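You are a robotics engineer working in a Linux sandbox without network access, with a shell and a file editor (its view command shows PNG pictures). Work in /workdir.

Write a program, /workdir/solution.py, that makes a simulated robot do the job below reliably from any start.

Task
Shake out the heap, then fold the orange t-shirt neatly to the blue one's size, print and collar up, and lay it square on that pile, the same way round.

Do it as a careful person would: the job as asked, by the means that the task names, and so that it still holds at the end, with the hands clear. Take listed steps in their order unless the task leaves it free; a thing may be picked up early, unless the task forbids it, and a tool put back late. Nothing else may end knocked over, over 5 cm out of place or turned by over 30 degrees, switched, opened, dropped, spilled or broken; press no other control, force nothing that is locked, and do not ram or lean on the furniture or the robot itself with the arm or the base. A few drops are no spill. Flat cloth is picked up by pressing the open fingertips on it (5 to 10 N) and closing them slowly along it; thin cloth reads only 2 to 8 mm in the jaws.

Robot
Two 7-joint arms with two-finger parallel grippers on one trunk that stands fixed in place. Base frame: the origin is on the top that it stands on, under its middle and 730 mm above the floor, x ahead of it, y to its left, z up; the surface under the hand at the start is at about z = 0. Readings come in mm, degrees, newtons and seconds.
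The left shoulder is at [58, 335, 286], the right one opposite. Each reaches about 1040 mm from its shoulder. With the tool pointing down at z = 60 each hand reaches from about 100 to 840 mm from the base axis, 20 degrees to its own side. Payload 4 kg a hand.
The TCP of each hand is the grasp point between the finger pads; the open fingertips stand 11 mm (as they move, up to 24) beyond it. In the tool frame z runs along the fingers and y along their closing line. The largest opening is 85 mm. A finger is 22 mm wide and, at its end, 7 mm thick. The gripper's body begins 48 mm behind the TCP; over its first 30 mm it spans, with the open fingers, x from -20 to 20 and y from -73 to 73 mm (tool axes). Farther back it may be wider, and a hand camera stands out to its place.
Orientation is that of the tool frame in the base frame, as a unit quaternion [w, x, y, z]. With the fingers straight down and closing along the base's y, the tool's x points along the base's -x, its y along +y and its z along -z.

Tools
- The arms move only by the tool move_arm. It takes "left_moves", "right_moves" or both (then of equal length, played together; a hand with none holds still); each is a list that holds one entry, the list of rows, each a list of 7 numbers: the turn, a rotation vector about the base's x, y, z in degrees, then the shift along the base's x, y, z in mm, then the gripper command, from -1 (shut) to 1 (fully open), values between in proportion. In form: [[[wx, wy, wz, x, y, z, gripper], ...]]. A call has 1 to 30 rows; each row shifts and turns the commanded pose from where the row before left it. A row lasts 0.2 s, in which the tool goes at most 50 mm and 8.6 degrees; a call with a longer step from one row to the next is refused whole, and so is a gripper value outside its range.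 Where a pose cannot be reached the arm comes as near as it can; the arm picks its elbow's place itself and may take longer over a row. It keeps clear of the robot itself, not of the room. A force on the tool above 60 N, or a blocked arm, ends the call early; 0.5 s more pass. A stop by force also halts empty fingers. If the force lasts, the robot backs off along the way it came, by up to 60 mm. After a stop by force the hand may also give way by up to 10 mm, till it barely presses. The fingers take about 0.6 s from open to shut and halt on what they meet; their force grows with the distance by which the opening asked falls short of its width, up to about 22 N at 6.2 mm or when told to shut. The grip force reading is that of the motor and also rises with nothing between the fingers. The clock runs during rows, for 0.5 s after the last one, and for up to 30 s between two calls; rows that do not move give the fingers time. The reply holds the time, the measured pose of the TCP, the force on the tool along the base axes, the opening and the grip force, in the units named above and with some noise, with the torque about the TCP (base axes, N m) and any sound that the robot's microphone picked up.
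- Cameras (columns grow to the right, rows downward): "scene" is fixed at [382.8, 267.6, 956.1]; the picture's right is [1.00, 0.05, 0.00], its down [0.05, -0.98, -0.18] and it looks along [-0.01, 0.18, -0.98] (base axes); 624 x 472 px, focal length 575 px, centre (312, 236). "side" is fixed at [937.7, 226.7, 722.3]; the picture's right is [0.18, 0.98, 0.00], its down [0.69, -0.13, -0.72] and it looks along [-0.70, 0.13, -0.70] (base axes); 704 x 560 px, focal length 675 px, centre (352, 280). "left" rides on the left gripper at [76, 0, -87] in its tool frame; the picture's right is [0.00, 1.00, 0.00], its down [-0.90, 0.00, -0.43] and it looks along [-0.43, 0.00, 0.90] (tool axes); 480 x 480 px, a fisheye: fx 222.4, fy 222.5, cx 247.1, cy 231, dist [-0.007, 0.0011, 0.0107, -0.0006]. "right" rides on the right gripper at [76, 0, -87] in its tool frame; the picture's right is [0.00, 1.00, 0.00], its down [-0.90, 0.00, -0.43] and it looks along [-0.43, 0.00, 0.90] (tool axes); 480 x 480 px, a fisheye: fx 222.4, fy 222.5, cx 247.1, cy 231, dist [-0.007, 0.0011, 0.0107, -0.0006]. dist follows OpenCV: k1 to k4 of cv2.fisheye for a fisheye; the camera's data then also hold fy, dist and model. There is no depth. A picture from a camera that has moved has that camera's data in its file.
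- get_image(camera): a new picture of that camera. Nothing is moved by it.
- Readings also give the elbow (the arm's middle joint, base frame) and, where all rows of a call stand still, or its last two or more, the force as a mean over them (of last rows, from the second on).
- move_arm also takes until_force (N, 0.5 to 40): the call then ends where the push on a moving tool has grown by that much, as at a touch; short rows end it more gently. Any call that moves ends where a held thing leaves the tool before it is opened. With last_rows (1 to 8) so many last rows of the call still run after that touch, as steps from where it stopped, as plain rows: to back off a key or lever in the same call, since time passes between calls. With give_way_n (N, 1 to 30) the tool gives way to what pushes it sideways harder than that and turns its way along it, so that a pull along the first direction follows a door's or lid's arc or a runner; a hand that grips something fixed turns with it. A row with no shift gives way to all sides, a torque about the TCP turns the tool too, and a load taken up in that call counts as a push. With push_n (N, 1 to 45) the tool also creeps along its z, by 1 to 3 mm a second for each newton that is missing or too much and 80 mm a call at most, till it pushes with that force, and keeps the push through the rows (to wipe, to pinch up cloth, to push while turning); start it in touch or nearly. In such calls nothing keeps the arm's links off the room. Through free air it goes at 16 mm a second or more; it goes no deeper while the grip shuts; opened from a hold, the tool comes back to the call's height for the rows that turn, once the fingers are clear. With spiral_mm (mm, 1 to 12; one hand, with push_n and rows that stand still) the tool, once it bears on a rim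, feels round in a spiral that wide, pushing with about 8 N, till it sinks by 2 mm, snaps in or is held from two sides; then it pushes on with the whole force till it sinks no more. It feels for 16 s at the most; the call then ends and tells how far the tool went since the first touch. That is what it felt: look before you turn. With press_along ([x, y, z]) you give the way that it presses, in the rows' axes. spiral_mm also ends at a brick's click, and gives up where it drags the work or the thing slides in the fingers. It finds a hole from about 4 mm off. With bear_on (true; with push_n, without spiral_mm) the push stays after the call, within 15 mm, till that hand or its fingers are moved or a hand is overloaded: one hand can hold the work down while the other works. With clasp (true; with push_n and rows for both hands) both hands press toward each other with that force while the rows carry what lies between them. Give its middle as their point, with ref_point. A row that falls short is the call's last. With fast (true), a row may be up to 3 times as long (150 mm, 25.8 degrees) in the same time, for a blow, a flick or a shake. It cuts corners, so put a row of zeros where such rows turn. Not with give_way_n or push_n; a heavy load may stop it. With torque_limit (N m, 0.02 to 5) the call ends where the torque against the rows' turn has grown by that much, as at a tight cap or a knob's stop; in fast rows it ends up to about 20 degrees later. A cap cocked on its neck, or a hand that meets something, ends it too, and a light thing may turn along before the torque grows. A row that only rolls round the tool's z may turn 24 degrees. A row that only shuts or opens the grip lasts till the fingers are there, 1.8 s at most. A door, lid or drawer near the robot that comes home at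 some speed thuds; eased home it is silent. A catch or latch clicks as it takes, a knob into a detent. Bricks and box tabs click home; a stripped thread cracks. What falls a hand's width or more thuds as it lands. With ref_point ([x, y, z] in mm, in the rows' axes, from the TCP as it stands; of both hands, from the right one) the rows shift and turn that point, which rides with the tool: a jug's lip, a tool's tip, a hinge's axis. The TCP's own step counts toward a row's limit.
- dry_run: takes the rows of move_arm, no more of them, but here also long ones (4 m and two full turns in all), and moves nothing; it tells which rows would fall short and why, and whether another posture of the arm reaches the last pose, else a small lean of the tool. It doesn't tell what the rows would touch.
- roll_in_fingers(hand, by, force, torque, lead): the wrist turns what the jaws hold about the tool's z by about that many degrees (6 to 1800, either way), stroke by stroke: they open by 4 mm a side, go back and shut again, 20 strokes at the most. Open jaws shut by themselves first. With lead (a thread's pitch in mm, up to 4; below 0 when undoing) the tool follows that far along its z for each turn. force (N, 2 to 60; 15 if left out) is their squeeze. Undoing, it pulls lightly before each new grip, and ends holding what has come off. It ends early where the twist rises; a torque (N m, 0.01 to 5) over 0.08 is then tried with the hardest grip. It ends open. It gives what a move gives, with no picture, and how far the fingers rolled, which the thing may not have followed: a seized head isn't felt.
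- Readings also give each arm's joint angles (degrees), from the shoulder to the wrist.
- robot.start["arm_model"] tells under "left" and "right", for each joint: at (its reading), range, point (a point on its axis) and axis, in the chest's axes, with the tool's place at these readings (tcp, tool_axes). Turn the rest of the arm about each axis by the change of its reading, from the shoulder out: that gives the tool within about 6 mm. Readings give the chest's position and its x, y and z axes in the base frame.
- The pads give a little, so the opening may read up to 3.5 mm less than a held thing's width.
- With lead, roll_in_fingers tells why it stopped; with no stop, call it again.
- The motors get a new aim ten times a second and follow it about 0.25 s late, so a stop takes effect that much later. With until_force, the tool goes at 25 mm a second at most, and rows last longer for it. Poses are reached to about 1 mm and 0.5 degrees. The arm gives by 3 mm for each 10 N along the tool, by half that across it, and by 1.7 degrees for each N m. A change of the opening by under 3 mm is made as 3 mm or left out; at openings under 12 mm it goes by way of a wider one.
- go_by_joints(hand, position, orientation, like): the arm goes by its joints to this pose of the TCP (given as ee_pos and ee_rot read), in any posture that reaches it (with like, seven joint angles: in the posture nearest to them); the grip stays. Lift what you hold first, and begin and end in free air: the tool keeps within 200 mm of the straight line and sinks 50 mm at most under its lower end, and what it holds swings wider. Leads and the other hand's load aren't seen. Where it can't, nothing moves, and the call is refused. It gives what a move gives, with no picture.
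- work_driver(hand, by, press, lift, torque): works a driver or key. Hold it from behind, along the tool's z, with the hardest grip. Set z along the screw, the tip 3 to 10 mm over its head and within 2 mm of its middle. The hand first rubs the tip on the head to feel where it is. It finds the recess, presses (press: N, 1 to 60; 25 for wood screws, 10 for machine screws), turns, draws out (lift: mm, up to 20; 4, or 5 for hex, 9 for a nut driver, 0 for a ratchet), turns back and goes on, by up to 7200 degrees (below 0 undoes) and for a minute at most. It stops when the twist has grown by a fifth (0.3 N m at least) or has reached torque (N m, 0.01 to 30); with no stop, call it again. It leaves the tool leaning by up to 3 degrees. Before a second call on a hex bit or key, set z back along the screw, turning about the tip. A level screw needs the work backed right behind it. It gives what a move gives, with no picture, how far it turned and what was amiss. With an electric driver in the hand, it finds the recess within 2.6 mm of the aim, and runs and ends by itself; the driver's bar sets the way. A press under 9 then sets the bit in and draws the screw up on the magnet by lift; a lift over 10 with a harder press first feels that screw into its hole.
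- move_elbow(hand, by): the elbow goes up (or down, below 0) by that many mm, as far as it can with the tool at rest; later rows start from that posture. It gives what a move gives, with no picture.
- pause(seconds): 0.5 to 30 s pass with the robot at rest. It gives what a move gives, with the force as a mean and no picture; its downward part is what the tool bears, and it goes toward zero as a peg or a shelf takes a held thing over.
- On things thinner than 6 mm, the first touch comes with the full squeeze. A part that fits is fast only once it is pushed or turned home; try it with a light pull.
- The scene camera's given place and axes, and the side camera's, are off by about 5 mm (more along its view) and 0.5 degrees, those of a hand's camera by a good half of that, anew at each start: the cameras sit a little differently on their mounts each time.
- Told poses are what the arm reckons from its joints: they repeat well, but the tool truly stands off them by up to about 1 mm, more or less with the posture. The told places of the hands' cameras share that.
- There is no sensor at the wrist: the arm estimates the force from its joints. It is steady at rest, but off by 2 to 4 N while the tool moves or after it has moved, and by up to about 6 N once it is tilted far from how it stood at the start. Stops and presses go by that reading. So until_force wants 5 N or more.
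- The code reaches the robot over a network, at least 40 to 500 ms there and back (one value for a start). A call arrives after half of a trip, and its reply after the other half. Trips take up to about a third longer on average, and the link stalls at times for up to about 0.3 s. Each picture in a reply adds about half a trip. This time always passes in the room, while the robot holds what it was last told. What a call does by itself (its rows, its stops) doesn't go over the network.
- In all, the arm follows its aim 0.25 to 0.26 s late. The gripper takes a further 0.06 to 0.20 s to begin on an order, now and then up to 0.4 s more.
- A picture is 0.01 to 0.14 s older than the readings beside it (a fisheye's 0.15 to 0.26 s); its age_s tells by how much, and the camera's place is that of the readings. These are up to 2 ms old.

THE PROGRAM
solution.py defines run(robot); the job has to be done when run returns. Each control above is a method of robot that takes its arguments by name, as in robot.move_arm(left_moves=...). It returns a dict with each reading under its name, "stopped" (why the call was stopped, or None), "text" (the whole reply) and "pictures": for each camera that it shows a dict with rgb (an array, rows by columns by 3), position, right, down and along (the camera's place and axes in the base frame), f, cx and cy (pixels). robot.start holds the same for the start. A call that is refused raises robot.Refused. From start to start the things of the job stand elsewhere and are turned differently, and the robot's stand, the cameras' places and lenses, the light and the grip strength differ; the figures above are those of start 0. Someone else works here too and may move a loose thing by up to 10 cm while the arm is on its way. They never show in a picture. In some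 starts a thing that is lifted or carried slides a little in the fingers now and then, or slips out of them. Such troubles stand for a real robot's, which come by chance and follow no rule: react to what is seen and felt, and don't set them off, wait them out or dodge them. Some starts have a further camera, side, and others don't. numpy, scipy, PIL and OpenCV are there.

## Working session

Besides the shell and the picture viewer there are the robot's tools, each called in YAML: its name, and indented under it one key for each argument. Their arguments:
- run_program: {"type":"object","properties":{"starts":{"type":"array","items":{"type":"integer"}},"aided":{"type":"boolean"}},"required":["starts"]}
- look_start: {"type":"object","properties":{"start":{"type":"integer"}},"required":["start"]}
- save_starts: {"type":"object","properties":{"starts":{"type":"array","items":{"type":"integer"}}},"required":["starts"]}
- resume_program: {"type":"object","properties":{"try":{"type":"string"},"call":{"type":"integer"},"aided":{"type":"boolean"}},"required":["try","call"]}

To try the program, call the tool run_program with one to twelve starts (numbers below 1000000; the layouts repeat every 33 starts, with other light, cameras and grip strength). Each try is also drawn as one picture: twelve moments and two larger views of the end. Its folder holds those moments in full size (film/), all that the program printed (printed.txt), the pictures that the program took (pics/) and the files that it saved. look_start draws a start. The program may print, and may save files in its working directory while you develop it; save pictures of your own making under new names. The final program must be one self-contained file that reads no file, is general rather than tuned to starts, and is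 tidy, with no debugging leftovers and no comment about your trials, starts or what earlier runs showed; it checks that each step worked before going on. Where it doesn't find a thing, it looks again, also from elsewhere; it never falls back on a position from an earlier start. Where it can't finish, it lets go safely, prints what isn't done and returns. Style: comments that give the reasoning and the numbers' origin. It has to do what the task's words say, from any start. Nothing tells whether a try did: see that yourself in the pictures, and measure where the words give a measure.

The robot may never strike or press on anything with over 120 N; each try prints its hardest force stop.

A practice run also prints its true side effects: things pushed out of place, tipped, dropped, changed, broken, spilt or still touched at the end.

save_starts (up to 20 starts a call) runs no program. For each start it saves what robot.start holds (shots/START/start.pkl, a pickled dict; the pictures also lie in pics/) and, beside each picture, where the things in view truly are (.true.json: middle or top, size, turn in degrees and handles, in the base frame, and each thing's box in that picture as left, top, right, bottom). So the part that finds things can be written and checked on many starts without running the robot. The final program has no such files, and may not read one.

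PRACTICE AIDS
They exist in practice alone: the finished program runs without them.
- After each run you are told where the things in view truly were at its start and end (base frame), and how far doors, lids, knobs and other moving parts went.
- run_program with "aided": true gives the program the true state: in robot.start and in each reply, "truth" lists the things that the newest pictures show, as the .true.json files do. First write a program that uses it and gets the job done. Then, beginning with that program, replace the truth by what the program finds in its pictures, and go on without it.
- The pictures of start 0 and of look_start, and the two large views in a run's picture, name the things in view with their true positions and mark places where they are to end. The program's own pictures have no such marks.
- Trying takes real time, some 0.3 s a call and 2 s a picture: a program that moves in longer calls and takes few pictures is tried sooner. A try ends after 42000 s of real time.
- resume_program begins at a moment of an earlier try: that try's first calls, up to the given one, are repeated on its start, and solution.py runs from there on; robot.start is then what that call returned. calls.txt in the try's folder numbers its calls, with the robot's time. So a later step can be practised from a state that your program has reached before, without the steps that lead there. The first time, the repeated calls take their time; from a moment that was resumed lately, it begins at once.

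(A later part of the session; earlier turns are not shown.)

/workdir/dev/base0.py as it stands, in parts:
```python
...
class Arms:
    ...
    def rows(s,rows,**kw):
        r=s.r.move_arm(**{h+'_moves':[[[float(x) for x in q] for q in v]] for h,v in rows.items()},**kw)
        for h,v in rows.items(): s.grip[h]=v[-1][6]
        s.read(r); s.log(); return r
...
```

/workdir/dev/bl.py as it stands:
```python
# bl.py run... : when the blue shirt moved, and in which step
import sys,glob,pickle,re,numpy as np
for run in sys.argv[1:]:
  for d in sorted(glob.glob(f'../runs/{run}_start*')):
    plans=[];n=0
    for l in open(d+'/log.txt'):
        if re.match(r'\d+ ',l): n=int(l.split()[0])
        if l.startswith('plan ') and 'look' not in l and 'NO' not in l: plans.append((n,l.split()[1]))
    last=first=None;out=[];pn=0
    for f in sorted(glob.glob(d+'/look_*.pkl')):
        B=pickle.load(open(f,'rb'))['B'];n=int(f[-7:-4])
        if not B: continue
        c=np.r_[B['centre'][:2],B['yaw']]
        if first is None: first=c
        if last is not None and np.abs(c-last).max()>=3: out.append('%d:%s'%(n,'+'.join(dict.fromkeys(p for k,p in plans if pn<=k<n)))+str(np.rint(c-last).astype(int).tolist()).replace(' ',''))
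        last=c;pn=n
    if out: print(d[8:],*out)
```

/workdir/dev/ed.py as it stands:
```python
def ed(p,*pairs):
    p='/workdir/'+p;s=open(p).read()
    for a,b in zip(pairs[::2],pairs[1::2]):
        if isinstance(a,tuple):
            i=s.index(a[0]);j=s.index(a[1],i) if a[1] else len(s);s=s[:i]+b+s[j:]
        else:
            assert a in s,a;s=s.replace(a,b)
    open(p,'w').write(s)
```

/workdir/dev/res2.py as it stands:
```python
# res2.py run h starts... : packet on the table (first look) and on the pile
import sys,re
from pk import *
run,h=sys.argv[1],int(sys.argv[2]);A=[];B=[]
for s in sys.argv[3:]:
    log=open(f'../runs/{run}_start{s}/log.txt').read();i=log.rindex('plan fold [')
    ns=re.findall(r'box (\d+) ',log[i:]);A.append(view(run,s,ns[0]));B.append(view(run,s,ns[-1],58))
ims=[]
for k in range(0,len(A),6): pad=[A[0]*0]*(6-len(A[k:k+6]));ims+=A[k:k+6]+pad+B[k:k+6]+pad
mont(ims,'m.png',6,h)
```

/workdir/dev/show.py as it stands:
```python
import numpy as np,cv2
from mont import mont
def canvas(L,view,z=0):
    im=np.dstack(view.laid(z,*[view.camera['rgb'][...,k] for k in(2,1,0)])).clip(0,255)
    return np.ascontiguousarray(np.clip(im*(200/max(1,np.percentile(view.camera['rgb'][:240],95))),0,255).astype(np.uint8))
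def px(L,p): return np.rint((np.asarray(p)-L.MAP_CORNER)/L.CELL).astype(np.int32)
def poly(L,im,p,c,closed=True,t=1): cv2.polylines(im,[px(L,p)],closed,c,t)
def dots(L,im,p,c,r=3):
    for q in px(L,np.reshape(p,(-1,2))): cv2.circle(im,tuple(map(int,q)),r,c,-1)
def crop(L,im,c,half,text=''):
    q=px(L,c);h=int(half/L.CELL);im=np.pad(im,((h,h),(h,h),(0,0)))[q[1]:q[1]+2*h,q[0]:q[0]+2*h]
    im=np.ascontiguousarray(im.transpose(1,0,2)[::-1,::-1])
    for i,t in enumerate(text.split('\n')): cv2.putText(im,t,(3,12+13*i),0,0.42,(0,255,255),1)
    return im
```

run_program:
  starts: [233,239,243,245,248,249,251,254,256,260,262,263]
  aided: true

```text
start 233: the program ran to its end; ended at 476 s after 154 calls; force stops 0; side effects: none; picture: runs/013_start233/film.png
truly, at the start (base frame, mm): orange t-shirt middle [578.0, 386.0, 32.0], its own corners (two of the hem, then the upper outer ends) [[605.0, 441.0, 1.0], [577.0, 395.0, 2.0], [472.0, 408.0, 1.0], [666.0, 395.0, 1.0]], the middle of its top edge [520.0, 314.0, 4.0], 20% lying open; folded blue t-shirt middle [297.0, 524.0, 31.0], turned 154.0 degrees; folded green t-shirt middle [292.0, 526.0, 10.0], turned 151.0 degrees
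truly, at the end (base frame, mm): orange t-shirt middle [301.0, 532.0, 55.0], its own corners (two of the hem, then the upper outer ends) [[294.0, 451.0, 48.0], [245.0, 469.0, 47.0], [264.0, 485.0, 51.0], [316.0, 527.0, 47.0]], the middle of its top edge [247.0, 430.0, 46.0], 27% lying open; folded blue t-shirt middle [297.0, 524.0, 31.0], turned 154.0 degrees; folded green t-shirt middle [292.0, 526.0, 10.0], turned 151.0 degrees

start 239: the program ran to its end; ended at 430 s after 146 calls; force stops 0; side effects: none; picture: runs/013_start239/film.png
truly, at the start (base frame, mm): orange t-shirt middle [545.0, -439.0, 32.0], its own corners (two of the hem, then the upper outer ends) [[597.0, -472.0, 1.0], [554.0, -439.0, 2.0], [580.0, -337.0, 1.0], [543.0, -527.0, 1.0]], the middle of its top edge [481.0, -373.0, 4.0], 20% lying open; folded blue t-shirt middle [637.0, -265.0, 31.0], turned 42.0 degrees
truly, at the end (base frame, mm): orange t-shirt middle [649.0, -267.0, 54.0], its own corners (two of the hem, then the upper outer ends) [[557.0, -231.0, 47.0], [611.0, -187.0, 51.0], [656.0, -262.0, 47.0], [626.0, -243.0, 46.0]], the middle of its top edge [569.0, -190.0, 43.0], 28% lying open; folded blue t-shirt middle [637.0, -265.0, 31.0], turned 42.0 degrees; folded green t-shirt middle [647.0, -258.0, 10.0], turned 39.0 degrees

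start 243: the program ran to its end; ended at 743 s after 284 calls; force stops 0; side effects: none; picture: runs/013_start243/film.png
truly, at the start (base frame, mm): orange t-shirt middle [334.0, 354.0, 32.0], its own corners (two of the hem, then the upper outer ends) [[390.0, 381.0, 1.0], [339.0, 362.0, 2.0], [265.0, 437.0, 1.0], [409.0, 307.0, 1.0]], the middle of its top edge [245.0, 333.0, 4.0], 20% lying open; folded blue t-shirt middle [215.0, 560.0, 31.0], turned 131.0 degrees; folded green t-shirt middle [207.0, 570.0, 10.0], turned 128.0 degrees; linen napkin middle [544.0, -236.0, 131.0], its own corners [[548.0, -5.0, 132.0], [331.0, -216.0, 134.0], [535.0, -446.0, 131.0], [754.0, -234.0, 131.0]], 100% lying open
truly, at the end (base frame, mm): orange t-shirt middle [230.0, 559.0, 55.0], its own corners (two of the hem, then the upper outer ends) [[182.0, 471.0, 48.0], [130.0, 552.0, 49.0], [207.0, 600.0, 51.0], [239.0, 532.0, 52.0]], the middle of its top edge [170.0, 496.0, 45.0], 27% lying open; folded blue t-shirt middle [218.0, 564.0, 31.0], turned 131.0 degrees; folded green t-shirt middle [211.0, 574.0, 10.0], turned 129.0 degrees
truly, parts that move: iron heat dial turns from 0 (shut) to 270 (open) degrees: 0 at the start, 0 to 0 on the way, 0 at the end

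start 245: the program ran to its end; ended at 990 s after 315 calls; force stops 0; side effects: wt tee is still touched; picture: runs/013_start245/film.png
truly, at the start (base frame, mm): orange t-shirt middle [509.0, -83.0, 32.0], its own corners (two of the hem, then the upper outer ends) [[571.0, -77.0, 1.0], [516.0, -78.0, 2.0], [473.0, 18.0, 1.0], [563.0, -153.0, 1.0]], the middle of its top edge [418.0, -72.0, 4.0], 20% lying open; folded blue t-shirt middle [498.0, 231.0, 31.0], turned 81.0 degrees; iron heat dial middle [615.0, -600.0, 209.0], turned to 0.0 degrees (shut 0.0, open 270.0); folded green t-shirt middle [501.0, 245.0, 10.0], turned 79.0 degrees; iron middle [630.0, -600.0, 206.0], turned -180.0 degrees
truly, at the end (base frame, mm): orange t-shirt middle [501.0, 226.0, 56.0], its own corners (two of the hem, then the upper outer ends) [[396.0, 225.0, 60.0], [410.0, 281.0, 54.0], [504.0, 277.0, 53.0], [514.0, 192.0, 51.0]], the middle of its top edge [395.0, 237.0, 57.0], 25% lying open; folded blue t-shirt middle [498.0, 231.0, 31.0], turned 81.0 degrees; folded green t-shirt middle [501.0, 245.0, 10.0], turned 79.0 degrees
truly, parts that move: iron heat dial turns from 0 (shut) to 270 (open) degrees: 0 at the start, 0 to 0 on the way, 0 at the end
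Starting over: the shirt is not folded neatly.
Starting over: the shirt is not folded neatly.

start 248: the program ran to its end; ended at 347 s after 126 calls; force stops 0; side effects: none; picture: runs/013_start248/film.png
truly, at the start (base frame, mm): orange t-shirt middle [446.0, 237.0, 32.0], its own corners (two of the hem, then the upper outer ends) [[479.0, 289.0, 1.0], [446.0, 246.0, 2.0], [344.0, 271.0, 1.0], [534.0, 237.0, 1.0]], the middle of its top edge [381.0, 172.0, 4.0], 20% lying open; folded blue t-shirt middle [316.0, 461.0, 31.0], turned 142.0 degrees; folded green t-shirt middle [312.0, 462.0, 10.0], turned 140.0 degrees
truly, at the end (base frame, mm): orange t-shirt middle [322.0, 443.0, 55.0], its own corners (two of the hem, then the upper outer ends) [[297.0, 335.0, 51.0], [239.0, 410.0, 51.0], [290.0, 450.0, 55.0], [337.0, 441.0, 46.0]], the middle of its top edge [258.0, 360.0, 40.0], 27% lying open; folded blue t-shirt middle [316.0, 461.0, 31.0], turned 142.0 degrees; folded green t-shirt middle [312.0, 462.0, 10.0], turned 140.0 degrees

start 249: the program ran to its end; ended at 446 s after 187 calls; force stops 0; side effects: none; picture: runs/013_start249/film.png
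truly, at the start (base frame, mm): orange t-shirt middle [539.0, -38.0, 32.0], its own corners (two of the hem, then the upper outer ends) [[594.0, -10.0, 1.0], [544.0, -30.0, 2.0], [469.0, 44.0, 1.0], [615.0, -84.0, 1.0]], the middle of its top edge [450.0, -59.0, 4.0], 19% lying open; folded blue t-shirt middle [434.0, 218.0, 31.0], turned 94.0 degrees; folded green t-shirt middle [432.0, 224.0, 10.0], turned 92.0 degrees; iron heat dial middle [615.0, -600.0, 209.0], turned to 0.0 degrees (shut 0.0, open 270.0); iron middle [630.0, -600.0, 206.0], turned -180.0 degrees
truly, at the end (base frame, mm): orange t-shirt middle [442.0, 220.0, 55.0], its own corners (two of the hem, then the upper outer ends) [[368.0, 162.0, 56.0], [383.0, 229.0, 57.0], [449.0, 249.0, 50.0], [451.0, 196.0, 47.0]], the middle of its top edge [334.0, 223.0, 42.0], 27% lying open; folded blue t-shirt middle [446.0, 222.0, 31.0], turned 95.0 degrees; folded green t-shirt middle [443.0, 227.0, 10.0], turned 92.0 degrees
truly, parts that move: iron heat dial turns from 0 (shut) to 270 (open) degrees: 0 at the start, 0 to 0 on the way, 0 at the end

start 251: the program ran to its end; ended at 327 s after 131 calls; force stops 0; side effects: none; picture: runs/013_start251/film.png
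truly, at the start (base frame, mm): orange t-shirt middle [435.0, -88.0, 32.0], its own corners (two of the hem, then the upper outer ends) [[496.0, -77.0, 1.0], [442.0, -82.0, 2.0], [391.0, 10.0, 1.0], [495.0, -154.0, 1.0]], the middle of its top edge [343.0, -85.0, 4.0], 20% lying open; folded blue t-shirt middle [379.0, 193.0, 31.0], turned 83.0 degrees; folded green t-shirt middle [382.0, 208.0, 10.0], turned 80.0 degrees; iron heat dial middle [515.0, -600.0, 209.0], turned to 0.0 degrees (shut 0.0, open 270.0); iron middle [530.0, -600.0, 206.0], turned -180.0 degrees
truly, at the end (base frame, mm): orange t-shirt middle [381.0, 192.0, 55.0], its own corners (two of the hem, then the upper outer ends) [[302.0, 160.0, 49.0], [300.0, 261.0, 51.0], [368.0, 202.0, 50.0], [385.0, 151.0, 50.0]], the middle of its top edge [288.0, 213.0, 47.0], 27% lying open; folded blue t-shirt middle [379.0, 193.0, 31.0], turned 83.0 degrees; folded green t-shirt middle [382.0, 208.0, 10.0], turned 80.0 degrees
truly, parts that move: iron heat dial turns from 0 (shut) to 270 (open) degrees: 0 at the start, 0 to 0 on the way, 0 at the end

start 254: the program ran to its end; ended at 939 s after 307 calls; force stops 0; side effects: none; picture: runs/013_start254/film.png
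truly, at the start (base frame, mm): orange t-shirt middle [527.0, 333.0, 32.0], its own corners (two of the hem, then the upper outer ends) [[545.0, 392.0, 1.0], [525.0, 342.0, 2.0], [420.0, 338.0, 1.0], [613.0, 357.0, 1.0]], the middle of its top edge [483.0, 253.0, 4.0], 20% lying open; folded blue t-shirt middle [325.0, 499.0, 31.0], turned 150.0 degrees; folded green t-shirt middle [321.0, 499.0, 10.0], turned 148.0 degrees
truly, at the end (base frame, mm): orange t-shirt middle [336.0, 516.0, 54.0], its own corners (two of the hem, then the upper outer ends) [[340.0, 437.0, 50.0], [295.0, 454.0, 50.0], [338.0, 480.0, 56.0], [391.0, 495.0, 51.0]], the middle of its top edge [296.0, 410.0, 43.0], 28% lying open; folded blue t-shirt middle [326.0, 501.0, 31.0], turned 150.0 degrees; folded green t-shirt middle [322.0, 500.0, 10.0], turned 148.0 degrees
Starting over: the shirt is not folded neatly.

start 256: the program ran to its end; ended at 480 s after 180 calls; force stops 0; side effects: none; picture: runs/013_start256/film.png
truly, at the start (base frame, mm): orange t-shirt middle [474.0, 251.0, 32.0], its own corners (two of the hem, then the upper outer ends) [[508.0, 302.0, 1.0], [474.0, 260.0, 2.0], [372.0, 287.0, 1.0], [562.0, 249.0, 1.0]], the middle of its top edge [407.0, 188.0, 4.0], 20% lying open; folded blue t-shirt middle [287.0, 497.0, 31.0], turned 135.0 degrees; folded green t-shirt middle [281.0, 505.0, 10.0], turned 132.0 degrees
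truly, at the end (base frame, mm): orange t-shirt middle [293.0, 501.0, 55.0], its own corners (two of the hem, then the upper outer ends) [[269.0, 422.0, 52.0], [213.0, 489.0, 51.0], [241.0, 543.0, 57.0], [324.0, 457.0, 51.0]], the middle of its top edge [243.0, 438.0, 43.0], 27% lying open; folded blue t-shirt middle [300.0, 511.0, 31.0], turned 138.0 degrees; folded green t-shirt middle [294.0, 516.0, 10.0], turned 135.0 degrees
truly, parts that move: iron heat dial turns from 0 (shut) to 270 (open) degrees: 0 at the start, 0 to 0 on the way, 0 at the end

start 260: the program ran to its end; ended at 430 s after 157 calls; force stops 0; side effects: none; picture: runs/013_start260/film.png
truly, at the start (base frame, mm): orange t-shirt middle [477.0, 298.0, 32.0], its own corners (two of the hem, then the upper outer ends) [[506.0, 352.0, 1.0], [476.0, 307.0, 2.0], [373.0, 325.0, 1.0], [565.0, 303.0, 1.0]], the middle of its top edge [416.0, 229.0, 4.0], 20% lying open; folded blue t-shirt middle [290.0, 406.0, 31.0], turned 154.0 degrees; folded green t-shirt middle [285.0, 408.0, 10.0], turned 151.0 degrees
truly, at the end (base frame, mm): orange t-shirt middle [294.0, 421.0, 54.0], its own corners (two of the hem, then the upper outer ends) [[306.0, 321.0, 50.0], [216.0, 362.0, 53.0], [261.0, 418.0, 53.0], [324.0, 443.0, 46.0]], the middle of its top edge [251.0, 321.0, 43.0], 29% lying open; folded blue t-shirt middle [290.0, 406.0, 31.0], turned 154.0 degrees; folded green t-shirt middle [285.0, 408.0, 10.0], turned 151.0 degrees

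start 262: the program ran to its end; ended at 503 s after 165 calls; force stops 0; side effects: none; picture: runs/013_start262/film.png
truly, at the start (base frame, mm): orange t-shirt middle [609.0, 302.0, 32.0], its own corners (two of the hem, then the upper outer ends) [[651.0, 347.0, 1.0], [611.0, 311.0, 2.0], [515.0, 354.0, 1.0], [696.0, 285.0, 1.0]], the middle of its top edge [533.0, 250.0, 4.0], 20% lying open; folded blue t-shirt middle [270.0, 473.0, 31.0], turned 140.0 degrees; folded green t-shirt middle [265.0, 475.0, 10.0], turned 138.0 degrees
truly, at the end (base frame, mm): orange t-shirt middle [273.0, 484.0, 54.0], its own corners (two of the hem, then the upper outer ends) [[252.0, 407.0, 49.0], [193.0, 443.0, 51.0], [263.0, 490.0, 46.0], [259.0, 475.0, 63.0]], the middle of its top edge [213.0, 387.0, 43.0], 28% lying open; folded blue t-shirt middle [270.0, 473.0, 31.0], turned 140.0 degrees; folded green t-shirt middle [265.0, 475.0, 10.0], turned 138.0 degrees

start 263: the program ran to its end; ended at 585 s after 211 calls; force stops 0; side effects: none; picture: runs/013_start263/film.png
truly, at the start (base frame, mm): orange t-shirt middle [512.0, -15.0, 32.0], its own corners (two of the hem, then the upper outer ends) [[571.0, -33.0, 1.0], [521.0, -13.0, 2.0], [518.0, 93.0, 1.0], [535.0, -101.0, 1.0]], the middle of its top edge [433.0, 31.0, 4.0], 20% lying open; folded blue t-shirt middle [429.0, 191.0, 31.0], turned 116.0 degrees; folded green t-shirt middle [427.0, 201.0, 10.0], turned 114.0 degrees; iron heat dial middle [615.0, -600.0, 209.0], turned to 0.0 degrees (shut 0.0, open 270.0); iron middle [630.0, -600.0, 206.0], turned -180.0 degrees
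truly, at the end (base frame, mm): orange t-shirt middle [446.0, 210.0, 56.0], its own corners (two of the hem, then the upper outer ends) [[429.0, 223.0, 43.0], [400.0, 235.0, 45.0], [429.0, 213.0, 51.0], [455.0, 141.0, 43.0]], the middle of its top edge [339.0, 207.0, 43.0], 31% lying open; folded blue t-shirt middle [454.0, 206.0, 31.0], turned 115.0 degrees; folded green t-shirt middle [451.0, 215.0, 10.0], turned 112.0 degrees
truly, parts that move: iron heat dial turns from 0 (shut) to 270 (open) degrees: 0 at the start, 0 to 0 on the way, 0 at the end
```

```bash
cd /workdir; for s in 233 239 243 245 248 249 251 254 256 260 262 263; do echo "== $s"; awk '/^plan fold \[/{o=""} /^box/{b=$5} /^plan stack \[/{o=o" "b$3} /^RELEASE|^SLIDE/{gsub(/, /,",");o=o"\n  "$0} /^RESULT/{o=o" -> "$5" t"$7" "$8" o"$10" f"$12} END{print o}' runs/013_start$s/log.txt; done; cd dev; OMP_NUM_THREADS=1 python bl.py 013; cat pk.py
```

```text
== 233
 [174,204][0,0]
  RELEASE 1 (24,35,10,24,65,0) -> [-3,-1] t-0 [175,218] o3 f0.96
  SLIDE 0 (12,-10,6) -> [-1,-2] t0 [176,217] o2 f0.96
  SLIDE 0 (0,0,0) -> [-2,-2] t1 [175,217] o2 f0.96
== 239
 [186,217][0,13] [185,217][0,5]
  RELEASE 1 (24,60,25,24,70,0) -> [9,-2] t2 [190,216] o4 f0.96
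  SLIDE 2 (12,-10,6) -> [9,-4] t2 [190,215] o3 f0.96
  SLIDE 2 (0,0,0) -> [8,-3] t2 [191,216] o2 f0.95
== 243
 [182,204][0,6]
  RELEASE 1 (28,60,25,30,30,0) -> [0,2] t4 [189,214] o5 f0.96
  SLIDE 5 (0,0,0) -> [-1,1] t5 [190,214] o5 f0.96
  SLIDE 5 (0,0,0) -> [-1,1] t5 [190,214] o5 f0.96 [190,214][0,4]
  RELEASE 2 (36,45,15,34,60,0) -> [-1,0] t1 [193,212] o10 f0.96 [193,212][0,4]
  RELEASE 3 (26,35,10,24,55,25) -> [-3,7] t1 [192,212] o7 f0.94 [192,212][0,4]
  RELEASE 4 (22,60,25,18,70,0) -> [-6,-6] t-1 [193,208] o10 f0.95
== 245
 [178,205][0,1]
  RELEASE 1 (36,45,15,34,60,0)
== 248
 [190,219][0,0]
  RELEASE 1 (26,35,10,24,55,25) -> [-14,22] t-9 [196,214] o3 f0.95
  SLIDE 2 (0,0,0) -> [-15,21] t-10 [193,214] o4 f0.95
  SLIDE 2 (0,0,0) -> [-14,19] t-8 [197,211] o3 f0.94
== 249
 [173,224][0,4]
  RELEASE 1 (22,60,25,18,70,0) -> [1,0] t0 [176,220] o3 f0.94
  SLIDE 5 (12,-10,6) -> [2,-2] t0 [179,219] o6 f0.94
  SLIDE 5 (0,0,0) -> [2,-2] t0 [178,219] o6 f0.94 [178,219][0,16]
  RELEASE 2 (24,35,10,24,65,0) -> [1,-1] t-1 [177,216] o6 f0.95 [177,216][0,6]
  RELEASE 3 (24,60,25,24,70,0) -> [3,2] t5 [180,221] o7 f0.93 [180,221][0,16]
  RELEASE 4 (28,60,25,30,30,0) -> [2,5] t-1 [183,217] o3 f0.96
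== 251
 [191,221][0,13]
  RELEASE 1 (24,35,10,24,65,0) -> [0,6] t-2 [196,208] o3 f0.96
  SLIDE 2 (0,0,0) -> [0,7] t-2 [198,212] o3 f0.94
  SLIDE 2 (0,0,0) -> [0,7] t-2 [197,212] o3 f0.94
== 254
 [181,224][0,0]
  RELEASE 1 (24,60,25,24,70,0) -> [4,-11] t2 [186,225] o4 f0.97
  SLIDE 5 (0,0,0) -> [3,-9] t2 [184,225] o5 f0.97
  SLIDE 5 (0,0,0) -> [3,-9] t2 [185,226] o5 f0.96
== 256
 [191,225][0,0]
  RELEASE 1 (28,60,25,30,30,0) -> [3,-4] t4 [195,222] o5 f0.96
  SLIDE 0 (12,-10,6) -> [4,-5] t4 [193,221] o4 f0.97
  SLIDE 0 (0,0,0) -> [4,-5] t3 [194,221] o4 f0.97 [194,221][0,12]
  RELEASE 2 (24,60,25,24,70,0) -> [1,-7] t4 [197,214] o3 f0.96 [197,214][0,12]
  RELEASE 3 (24,35,10,24,65,0) -> [1,-6] t-1 [201,210] o3 f0.94 [201,210][0,0]
  RELEASE 4 (22,60,25,18,70,0) -> [-1,-2] t-1 [206,211] o1 f0.94
== 260
 [192,222][0,2]
  RELEASE 1 (36,45,15,34,60,0) -> [1,-2] t0 [201,219] o3 f0.93
  SLIDE 2 (12,-10,6) -> [4,-4] t1 [198,221] o2 f0.93
  SLIDE 2 (0,0,0) -> [3,-5] t2 [199,220] o2 f0.93
== 262
 [186,217][0,0]
  RELEASE 1 (26,35,10,24,55,25) -> [7,-3] t2 [190,222] o3 f0.96
  SLIDE 5 (12,-10,6) -> [7,-4] t2 [190,222] o3 f0.96
  SLIDE 5 (0,0,0) -> [6,-4] t2 [188,222] o3 f0.97
== 263
 [190,219][0,4]
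  RELEASE 1 (22,60,25,18,70,0) -> [4,-2] t2 [204,217] o2 f0.94
  SLIDE 0 (12,-10,6) -> [4,-4] t4 [200,217] o4 f0.95
  SLIDE 0 (0,0,0) -> [4,-4] t5 [201,217] o4 f0.95 [201,217][0,16]
  RELEASE 2 (26,35,10,24,55,25) -> [7,2] t6 [212,236] o5 f0.90 [212,236][0,16]
  RELEASE 3 (36,45,15,34,60,0) -> [5,-20] t11 [215,238] o16 f0.89 [215,238][0,16]
  RELEASE 4 (28,60,25,30,30,0) -> [0,-14] t-2 [215,232] o10 f0.90
013_start249 148:stack[8,3,1] 169:stack[3,-1,-1]
013_start254 29:lay_by_hem[1,3,0]
013_start256 143:stack[7,8,1] 162:stack[2,7,3] 180:[4,-1,-1]
013_start263 171:stack[3,9,6] 190:stack[20,5,-6]
# pk.py cols h run:start:look[:z] ... : packet in its own frame, at 0.7 mm a pixel
import sys,glob,re,cv2
from seq import *
def view(run,s,n,z=20,w=150):
    d=load(f'../runs/{run}_start{s}/look_{int(n):03d}.pkl');log=open(f'../runs/{run}_start{s}/log.txt').read()
    b=min(re.findall(r'box (\d+) (\S+) (\S+) (.*)',log)[::-1],key=lambda b:abs(int(b[0])-int(n)))[1:];o=np.array(eval(b[0]),float);ax=L.toward(float(b[1]))
    if z>40 and d['B']: o=np.array(d['B']['centre'][:2]);ax=L.toward(d['B']['yaw']+90)
    v=min(d['V'],key=lambda v:L.length(np.array(v.camera['position'][:2])-o))
    g=L.placed(np.stack(np.meshgrid(np.arange(-w,w,.5),np.arange(w,-w,-.5)),-1),o,ax)
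    im=cv2.remap(np.asarray(v.camera['rgb'],np.uint8)[...,::-1],v.project(np.dstack([g,g[...,0]*0+z]))[0].astype(np.float32),None,cv2.INTER_CUBIC)
    im=np.clip(im*(215/np.percentile(im,97)),0,255).astype(np.uint8)
    for x in(-94,94):im[::8,2*(w+x)]=255
    for x in(-114,114):im[2*(w+x),::8]=255
    if d['T']:
        for q,col in zip(d['T']['own_corners']+[d['T']['neck']],[(255,0,0),(255,255,0),(0,255,0),(0,255,255),(255,255,255)]):
            u=L.local(np.array(q[:2]),o,ax);cv2.circle(im,(int(2*(w+u[0])),int(2*(w-u[1]))),5,col,-1)
    cv2.putText(im,f'{s}:{n} {b[2]}',(3,20),0,.7,(0,255,255),2);return im
if __name__=='__main__':
    mont([view(*a.split(':')[:3],*map(int,a.split(':')[3:])) for a in sys.argv[3:]],'m.png',int(sys.argv[1]),int(sys.argv[2]))
```

```bash
cd /workdir/dev; export OMP_NUM_THREADS=1; cat > rel.py <<'E'
# rel.py run h start:count ... : hand cameras at the release (held, opened, wiped)
import sys,cv2,numpy as np
run,h=sys.argv[1],int(sys.argv[2]);rows=[]
for a in sys.argv[3:]:
    s,c=a.split(':');row=[]
    for hand in('left','right'):
        for k in range(3):
            im=cv2.imread(f'../runs/{run}_start{s}/rel_{c}_{k}_{hand}.png')
            if im is None: im=np.ones((480,480,3),np.uint8)
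            im=np.clip(im*(215/np.percentile(im,97)),0,255).astype(np.uint8)[140:400,110:390]
            im=cv2.resize(im,(h,h*26//28),interpolation=cv2.INTER_CUBIC);cv2.putText(im,f'{a} {hand[0]}{k}',(3,16),0,.55,(0,255,255),2);row.append(im)
    rows.append(np.hstack(row))
cv2.imwrite('m.png',np.vstack(rows))
E
python rel.py 013 310 233:1 239:1 243:1 260:1 248:1 249:1
```

```text
(no output)
```

View /workdir/dev/m.png

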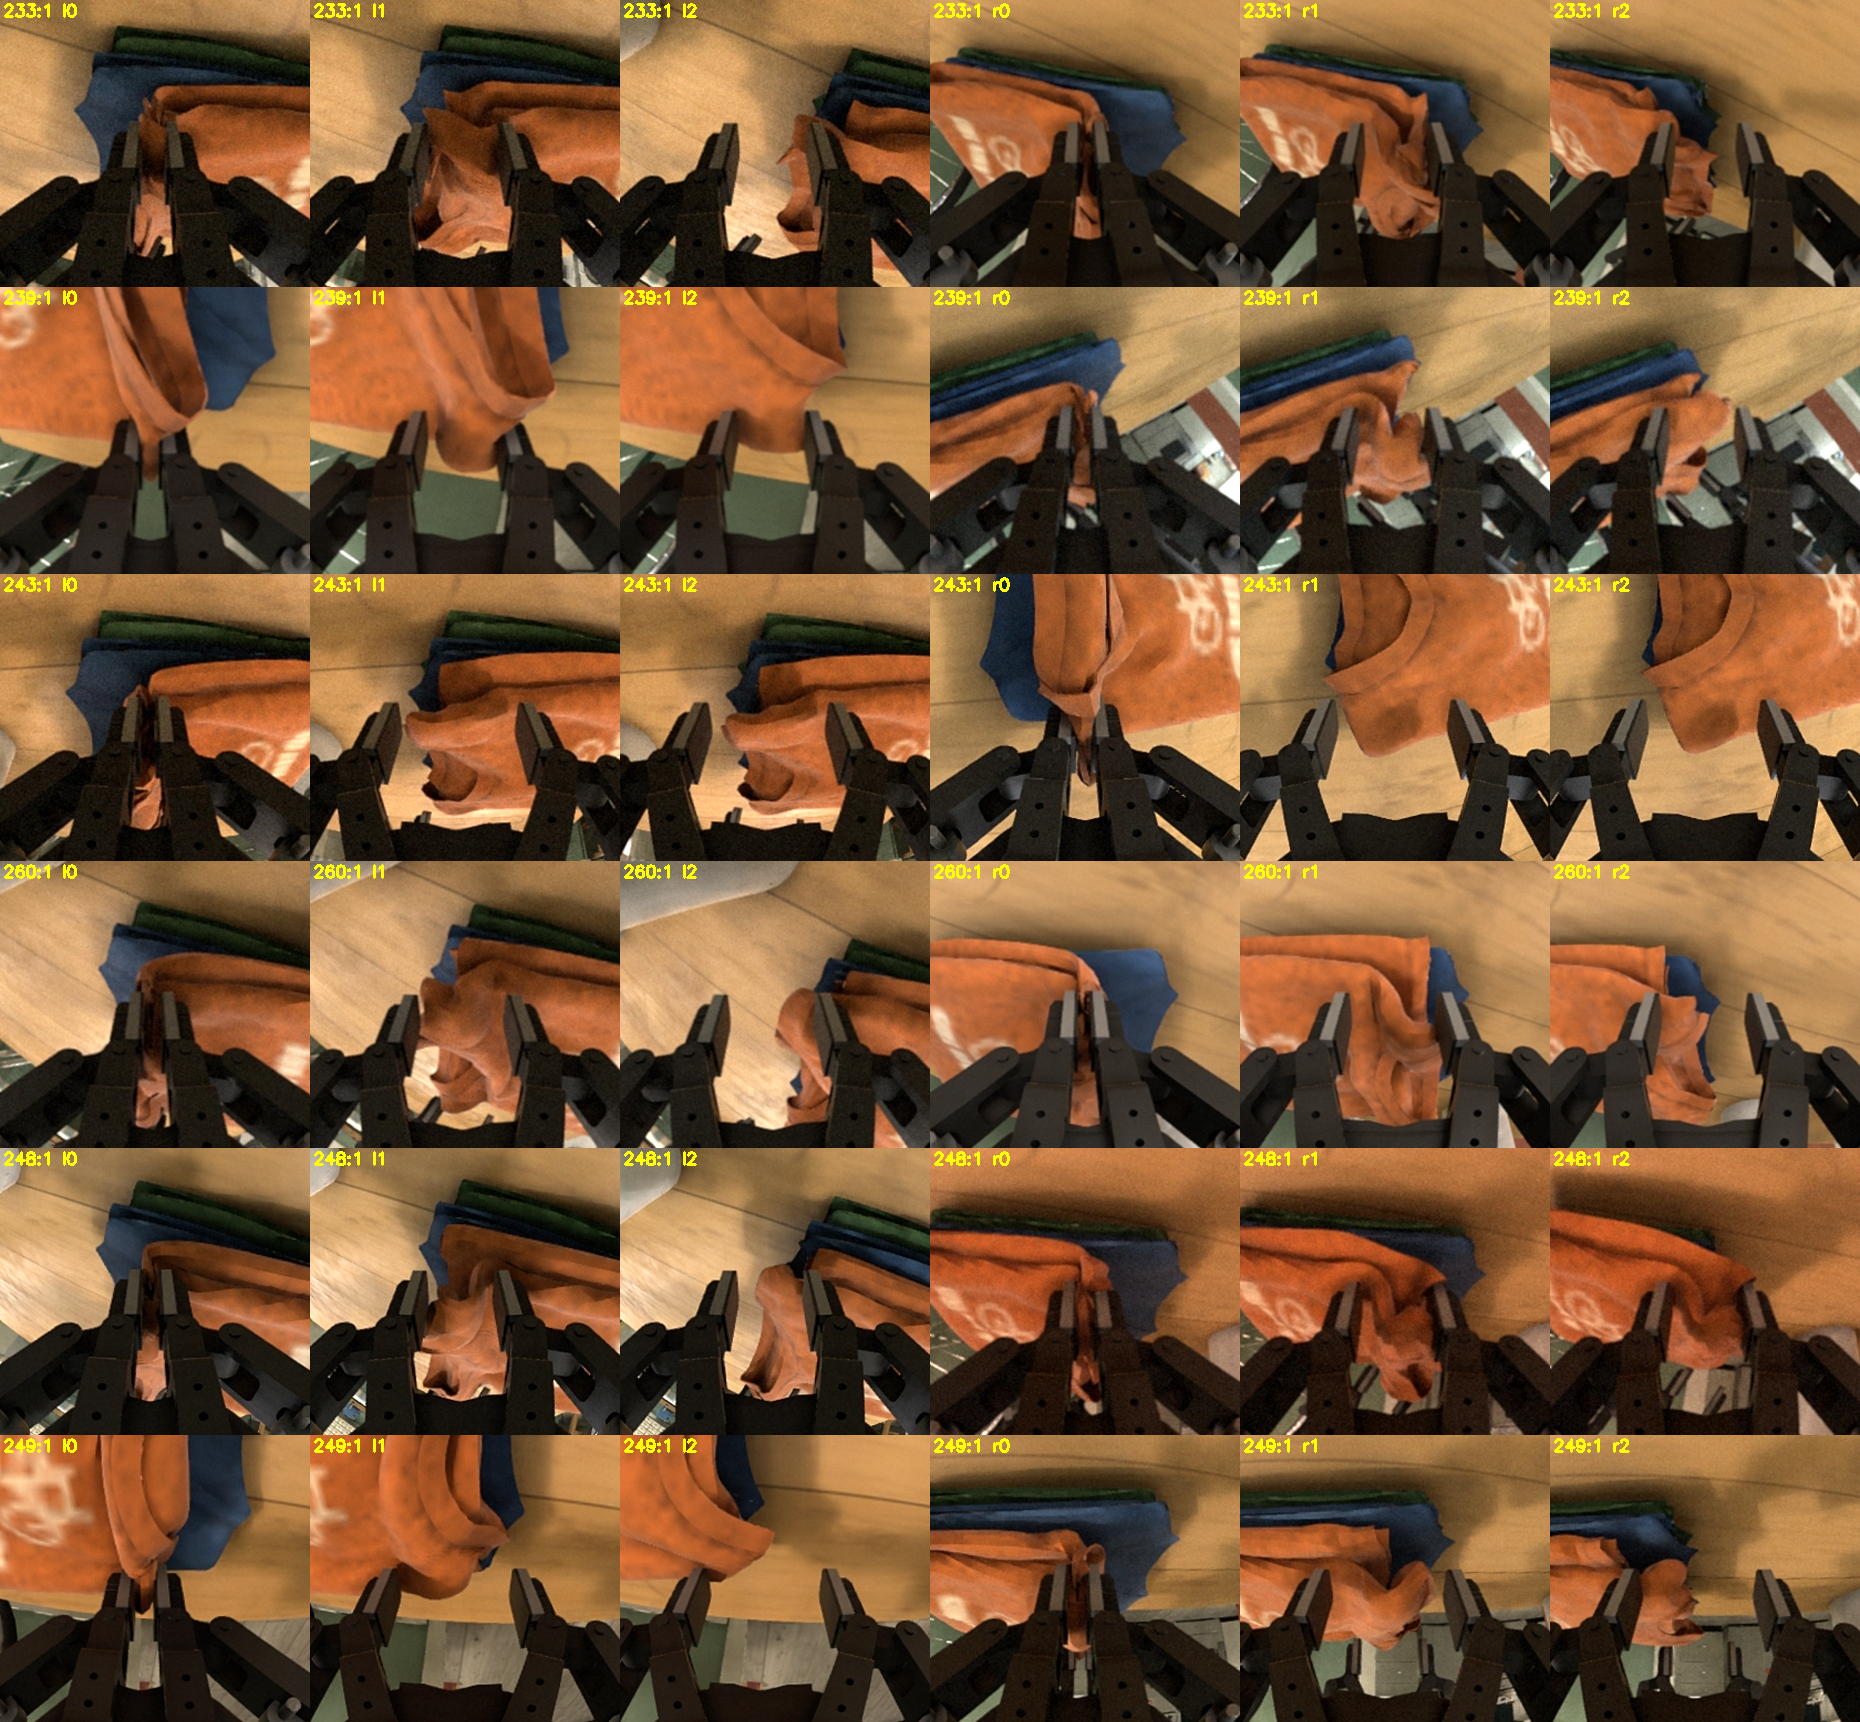

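```bash
cd /workdir/dev; export OMP_NUM_THREADS=1; python - <<'E'
from ed import ed
ed('dev/res2.py',"ns=re.findall(r'box (\\d+) ',log[i:]);","log=log[:log.index('RESULT',i)] if 'RESULT' in log[i:] else log;ns=re.findall(r'box (\\d+) ',log[i:]);")
E
python res2.py 013 320 233 239 243 245 248 249 251 254 256 260 262 263
```

```text
(no output)
```

View /workdir/dev/m.png

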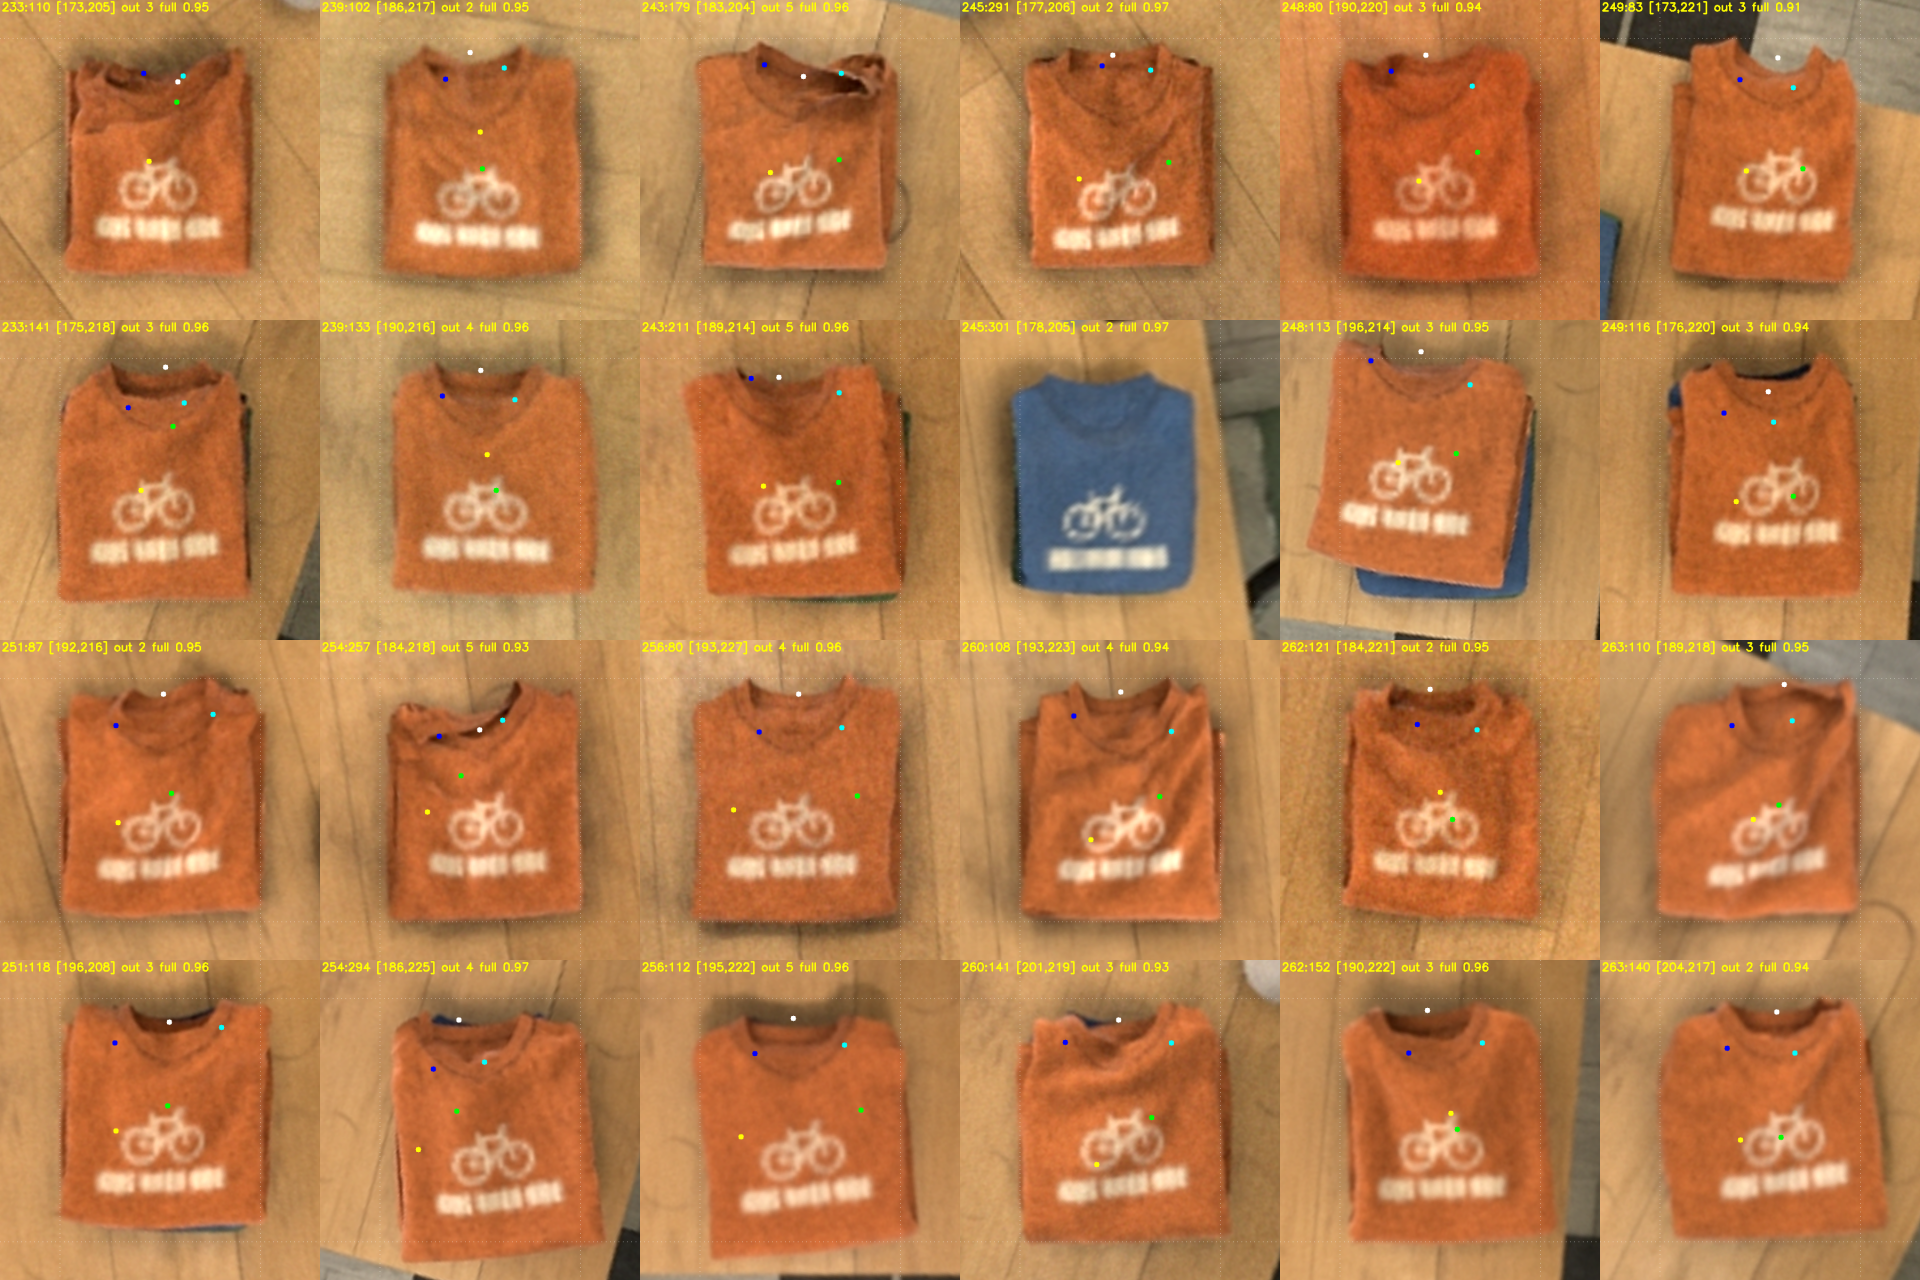

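```bash
cd /workdir; for s in 245 254 243; do echo == $s; grep -h "^plan\|^cloth\|^box\|SETB" runs/013_start$s/log.txt | sed 's/overlap//; s/flat False//; s/up False//;s/plan //' | cut -c1-60 | head -64 | tr '\n' ';'; echo; done; cd dev;  export OMP_NUM_THREADS=1; python seq.py 013 9 213 245 254 243 | tail -3
```

```text
== 245
cloth 8  0.190  up True [594,-61] -136 hems 0;trail_out [0,0,4] 0/-27;trail_plan [0,1] 0/1;cloth 17  0.375   [397,267] -116 hems 0;spread [0] 0/0;spread [0,14] 0/0;cloth 29  0.670  up True [815,-211] 142 hems 0;spread [0,0,0] 0/0;spread [0,1] 0/0;cloth 42  0.890  up True [609,-141] 169 hems 1;lay_by_hem [1,9] 1/3;cloth 54  0.874   [217,48] -29 hems 1;lay_by_hem [0,20] 1/6;cloth 66  0.936 flat True  [235,10] -21 hems 1;fold_side [3,0] 0/0;fold_side [3,0] 0/0;box 82 [434,-63] -21 [174,428] out 4 full 0.98;fold [0] 4/4;box 91 [282,-4] 161 [174,203] out 2 full 0.95;SETBACK the shirt is not folded neatly;cloth 95  0.234  up True [371,59] -149 hems 0;trail_out [1,0,3] 0/-32;trail_plan [0,1] 0/1;cloth 103  0.378   [401,-358] 97 hems 0;spread [0] 0/0;spread [0,25] 0/0;cloth 116  0.447   [126,32] -33 hems 1;lay_by_hem [1,69] 0/12;cloth 127  0.886   [640,-57] -175 hems 1;lay_by_hem [1,1] 1/11;cloth 138  0.895 flat True  [573,-159] 161 hems 1;fold_side [2,1] 0/4;fold_side [0,0] 0/5;fold_side [1,0] 0/5;box 163 [378,-85] 161 [167,421] out 7 full 0.97;make_room [1,5] 1/8;box 170 [474,-27] 166 [166,419] out 7 full 0.98;fold [1] 4/4;box 183 [644,-67] -13 [160,218] out 5 full 0.93;SETBACK the shirt is not folded neatly;cloth 187  0.232  up True [532,-94] 29 hems 0;trail_out [0,0,3] 0/-28;trail_plan [0,1] 0/1;cloth 195  0.365  up True [134,101] 27 hems 0;trail_out [0,0,0] 0/0;trail_plan [0,21] 0/1;cloth 204  0.450   [135,254] -62 hems 0;spread [0] 0/0;spread [0,2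] 0/0;cloth 217  0.678   [135,-208] 38 hems 0;spread [0,0,0] 0/0;spread [0,35] 0/0;cloth 230  0.711   [545,-98] -178 hems 2;lay_by_hem [1,2] 0/13;cloth 241  0.911 flat True up True [632,-104] 169 hems 1;lay_by_hem [0,43] 1/8;cloth 252  0.898   [248,-7] -15 hems 2;lay_by_hem [0,21] 1/9;cloth 263  0.918 flat True  [216,57] -31 hems 1;fold_side [3,0] 0/0;fold_side [3,0] 1/1;box 282 [399,-50] -31 [173,432] out 4 full 0.98;fold [2] 6/6;box 291 [250,37] 147 [177,206] out 2 full 0.97;
== 254
cloth 8  0.189  up True [578,275] 102 hems 0;trail_out [0,0,10] 0/-28;trail_plan [0,1] 0/0;cloth 16  0.430   [236,-73] 73 hems 0;spread [0] 0/0;spread [0,6] 0/0;cloth 29  0.410   [95,288] -66 hems 3;lay_by_hem [1,0] 9/20;cloth 41  0.579  up True [242,31] 24 hems 1;lay_by_hem [1,12] 1/11;cloth 54  0.425   [445,147] -127 hems 1;lay_by_hem [0,3] 2/19;cloth 65  0.737   [179,-33] 28 hems 0;trail_out [0,0,6] 0/-39;trail_plan [0,10] 0/1;cloth 73  0.384   [268,280] -62 hems 0;trail_out [1,0,0] 0/0;trail_plan [0,0] 0/1;cloth 82  0.541  up True [467,22] -147 hems 0;spread [0] 0/0;spread [0,11] 0/0;cloth 95  0.481   [25,-24] 34 hems 1;lay_by_hem [1,13] 7/15;cloth 106  0.878  up True [590,193] -155 hems 1;lay_by_hem [1,20] 1/16;cloth 117  0.936 flat True  [260,-133] 64 hems 1;fold_side [2,0] 0/0;fold_side [1,1] 1/10;fold_side [0,0] 0/5;box 142 [356,57] 64 [174,425] out 7 full 0.97;make_room [1,89] 1/10;box 148 [403,74] 33 [174,427] out 7 full 0.97;fold [0] 7/7;box 157 [273,-9] -147 [179,203] out 2 full 0.97;SETBACK the shirt is not folded neatly;cloth 162  0.230   [141,0] 25 hems 0;trail_out [0,0,4] 0/-35;trail_plan [0,14] 0/0;cloth 171  0.245   [373,118] 63 hems 0;trail_out [0,0,0] 0/1;trail_plan [0,14] 0/0;cloth 180  0.423   [425,-19] 85 hems 0;spread [0] 0/0;spread [0,21] 0/0;cloth 193  0.664  up True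 [41,-3] 33 hems 0;spread [0,0,0] 0/0;spread [0,68] 0/0;cloth 207  0.684   [469,24] 153 hems 4;lay_by_hem [1,56] 1/13;cloth 218  0.918 flat True  [567,166] -158 hems 1;fold_side [3,0] 0/0;fold_side [0,0] 0/5;fold_side [0,0] 0/5;box 242 [372,92] -158 [181,426] out 6 full 0.97;make_room [0,2] 1/7;box 248 [383,63] -140 [181,426] out 4 full 0.97;fold [1] 4/4;box 257 [514,173] 36 [184,218] out 5 full 0.93;SETBACK the arms have no room for the next step;stack - NO105;slide_packet [1,0] 0/15;box 269 [436,7] 166 [181,224] out 6 full 0.93;stack [0,0] 4/1;box 294 [325,518] -116 [186,225] out 4 full 0.97;
== 243
cloth 10  0.187  up True [246,460] -10 hems 0;trail_out [0,3,4] 0/-26;trail_plan [0,29] 0/0;cloth 18  0.422   [289,422] -90 hems 0;spread [0] 0/0;spread [0,17] 1/1;cloth 32  0.676   [94,85] 54 hems 0;spread [0,0,0] 2/2;spread [0,32] 2/2;cloth 45  0.675   [442,317] -163 hems 2;lay_by_hem [1,61] 2/47;cloth 56  0.896 flat True up True [565,384] -134 hems 1;make_room [0,14] 5/20;cloth 64  0.924 flat True up True [258,352] -36 hems 1;lay_by_hem [1,21] 10/43;cloth 78  0.909   [591,372] -144 hems 1;make_room [0,13] 1/4;cloth 85  0.896   [525,300] -155 hems 1;trail_out [0,0,4] 0/-32;trail_plan [0,2] 0/0;cloth 93  0.424   [439,303] -151 hems 0;spread [0] 0/0;spread [0,13] 1/1;cloth 104  0.597   [28,321] -16 hems 0;spread [0,0,0] 0/0;spread [0,24] 1/2;cloth 121  0.677   [418,329] -151 hems 1;lay_by_hem [1,0] 1/52;cloth 132  0.909 flat True  [573,340] -140 hems 1;fold_side [0,0] 2/7;fold_side [0,0] 0/5;make_room [0,35] 1/3;fold_side [3,1] 0/4;box 165 [402,250] -143 [178,426] out 9 full 0.98;make_room [0,0] 1/8;box 171 [365,236] -122 [177,426] out 9 full 0.99;fold [3] 5/5;box 179 [452,377] 60 [183,204] out 5 full 0.96;SETBACK the arms have no room for the next step;stack - NO469;slide_packet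 [0,0] 1/12;box 190 [358,180] 148 [182,204] out 5 full 0.97;stack [0,6] 6/2;box 211 [216,562] -133 [189,214] out 5 full 0.96;box 211 [216,562] -133 [189,214] out 5 full 0.96;square_up [0,0] 1/1;box 217 [216,562] -133 [190,214] out 5 full 0.96;square_up [0,0] 1/1;box 223 [216,562] -133 [190,214] out 5 full 0.96;stack [0,4] 3/-1;box 243 [217,562] -137 [193,212] out 10 full 0.96;stack [0,4] 3/-0;box 264 [213,556] -136 [192,212] out 7 full 0.94;stack [0,4] 3/-1;box 284 [225,562] -138 [193,208] out 10 full 0.95;
```

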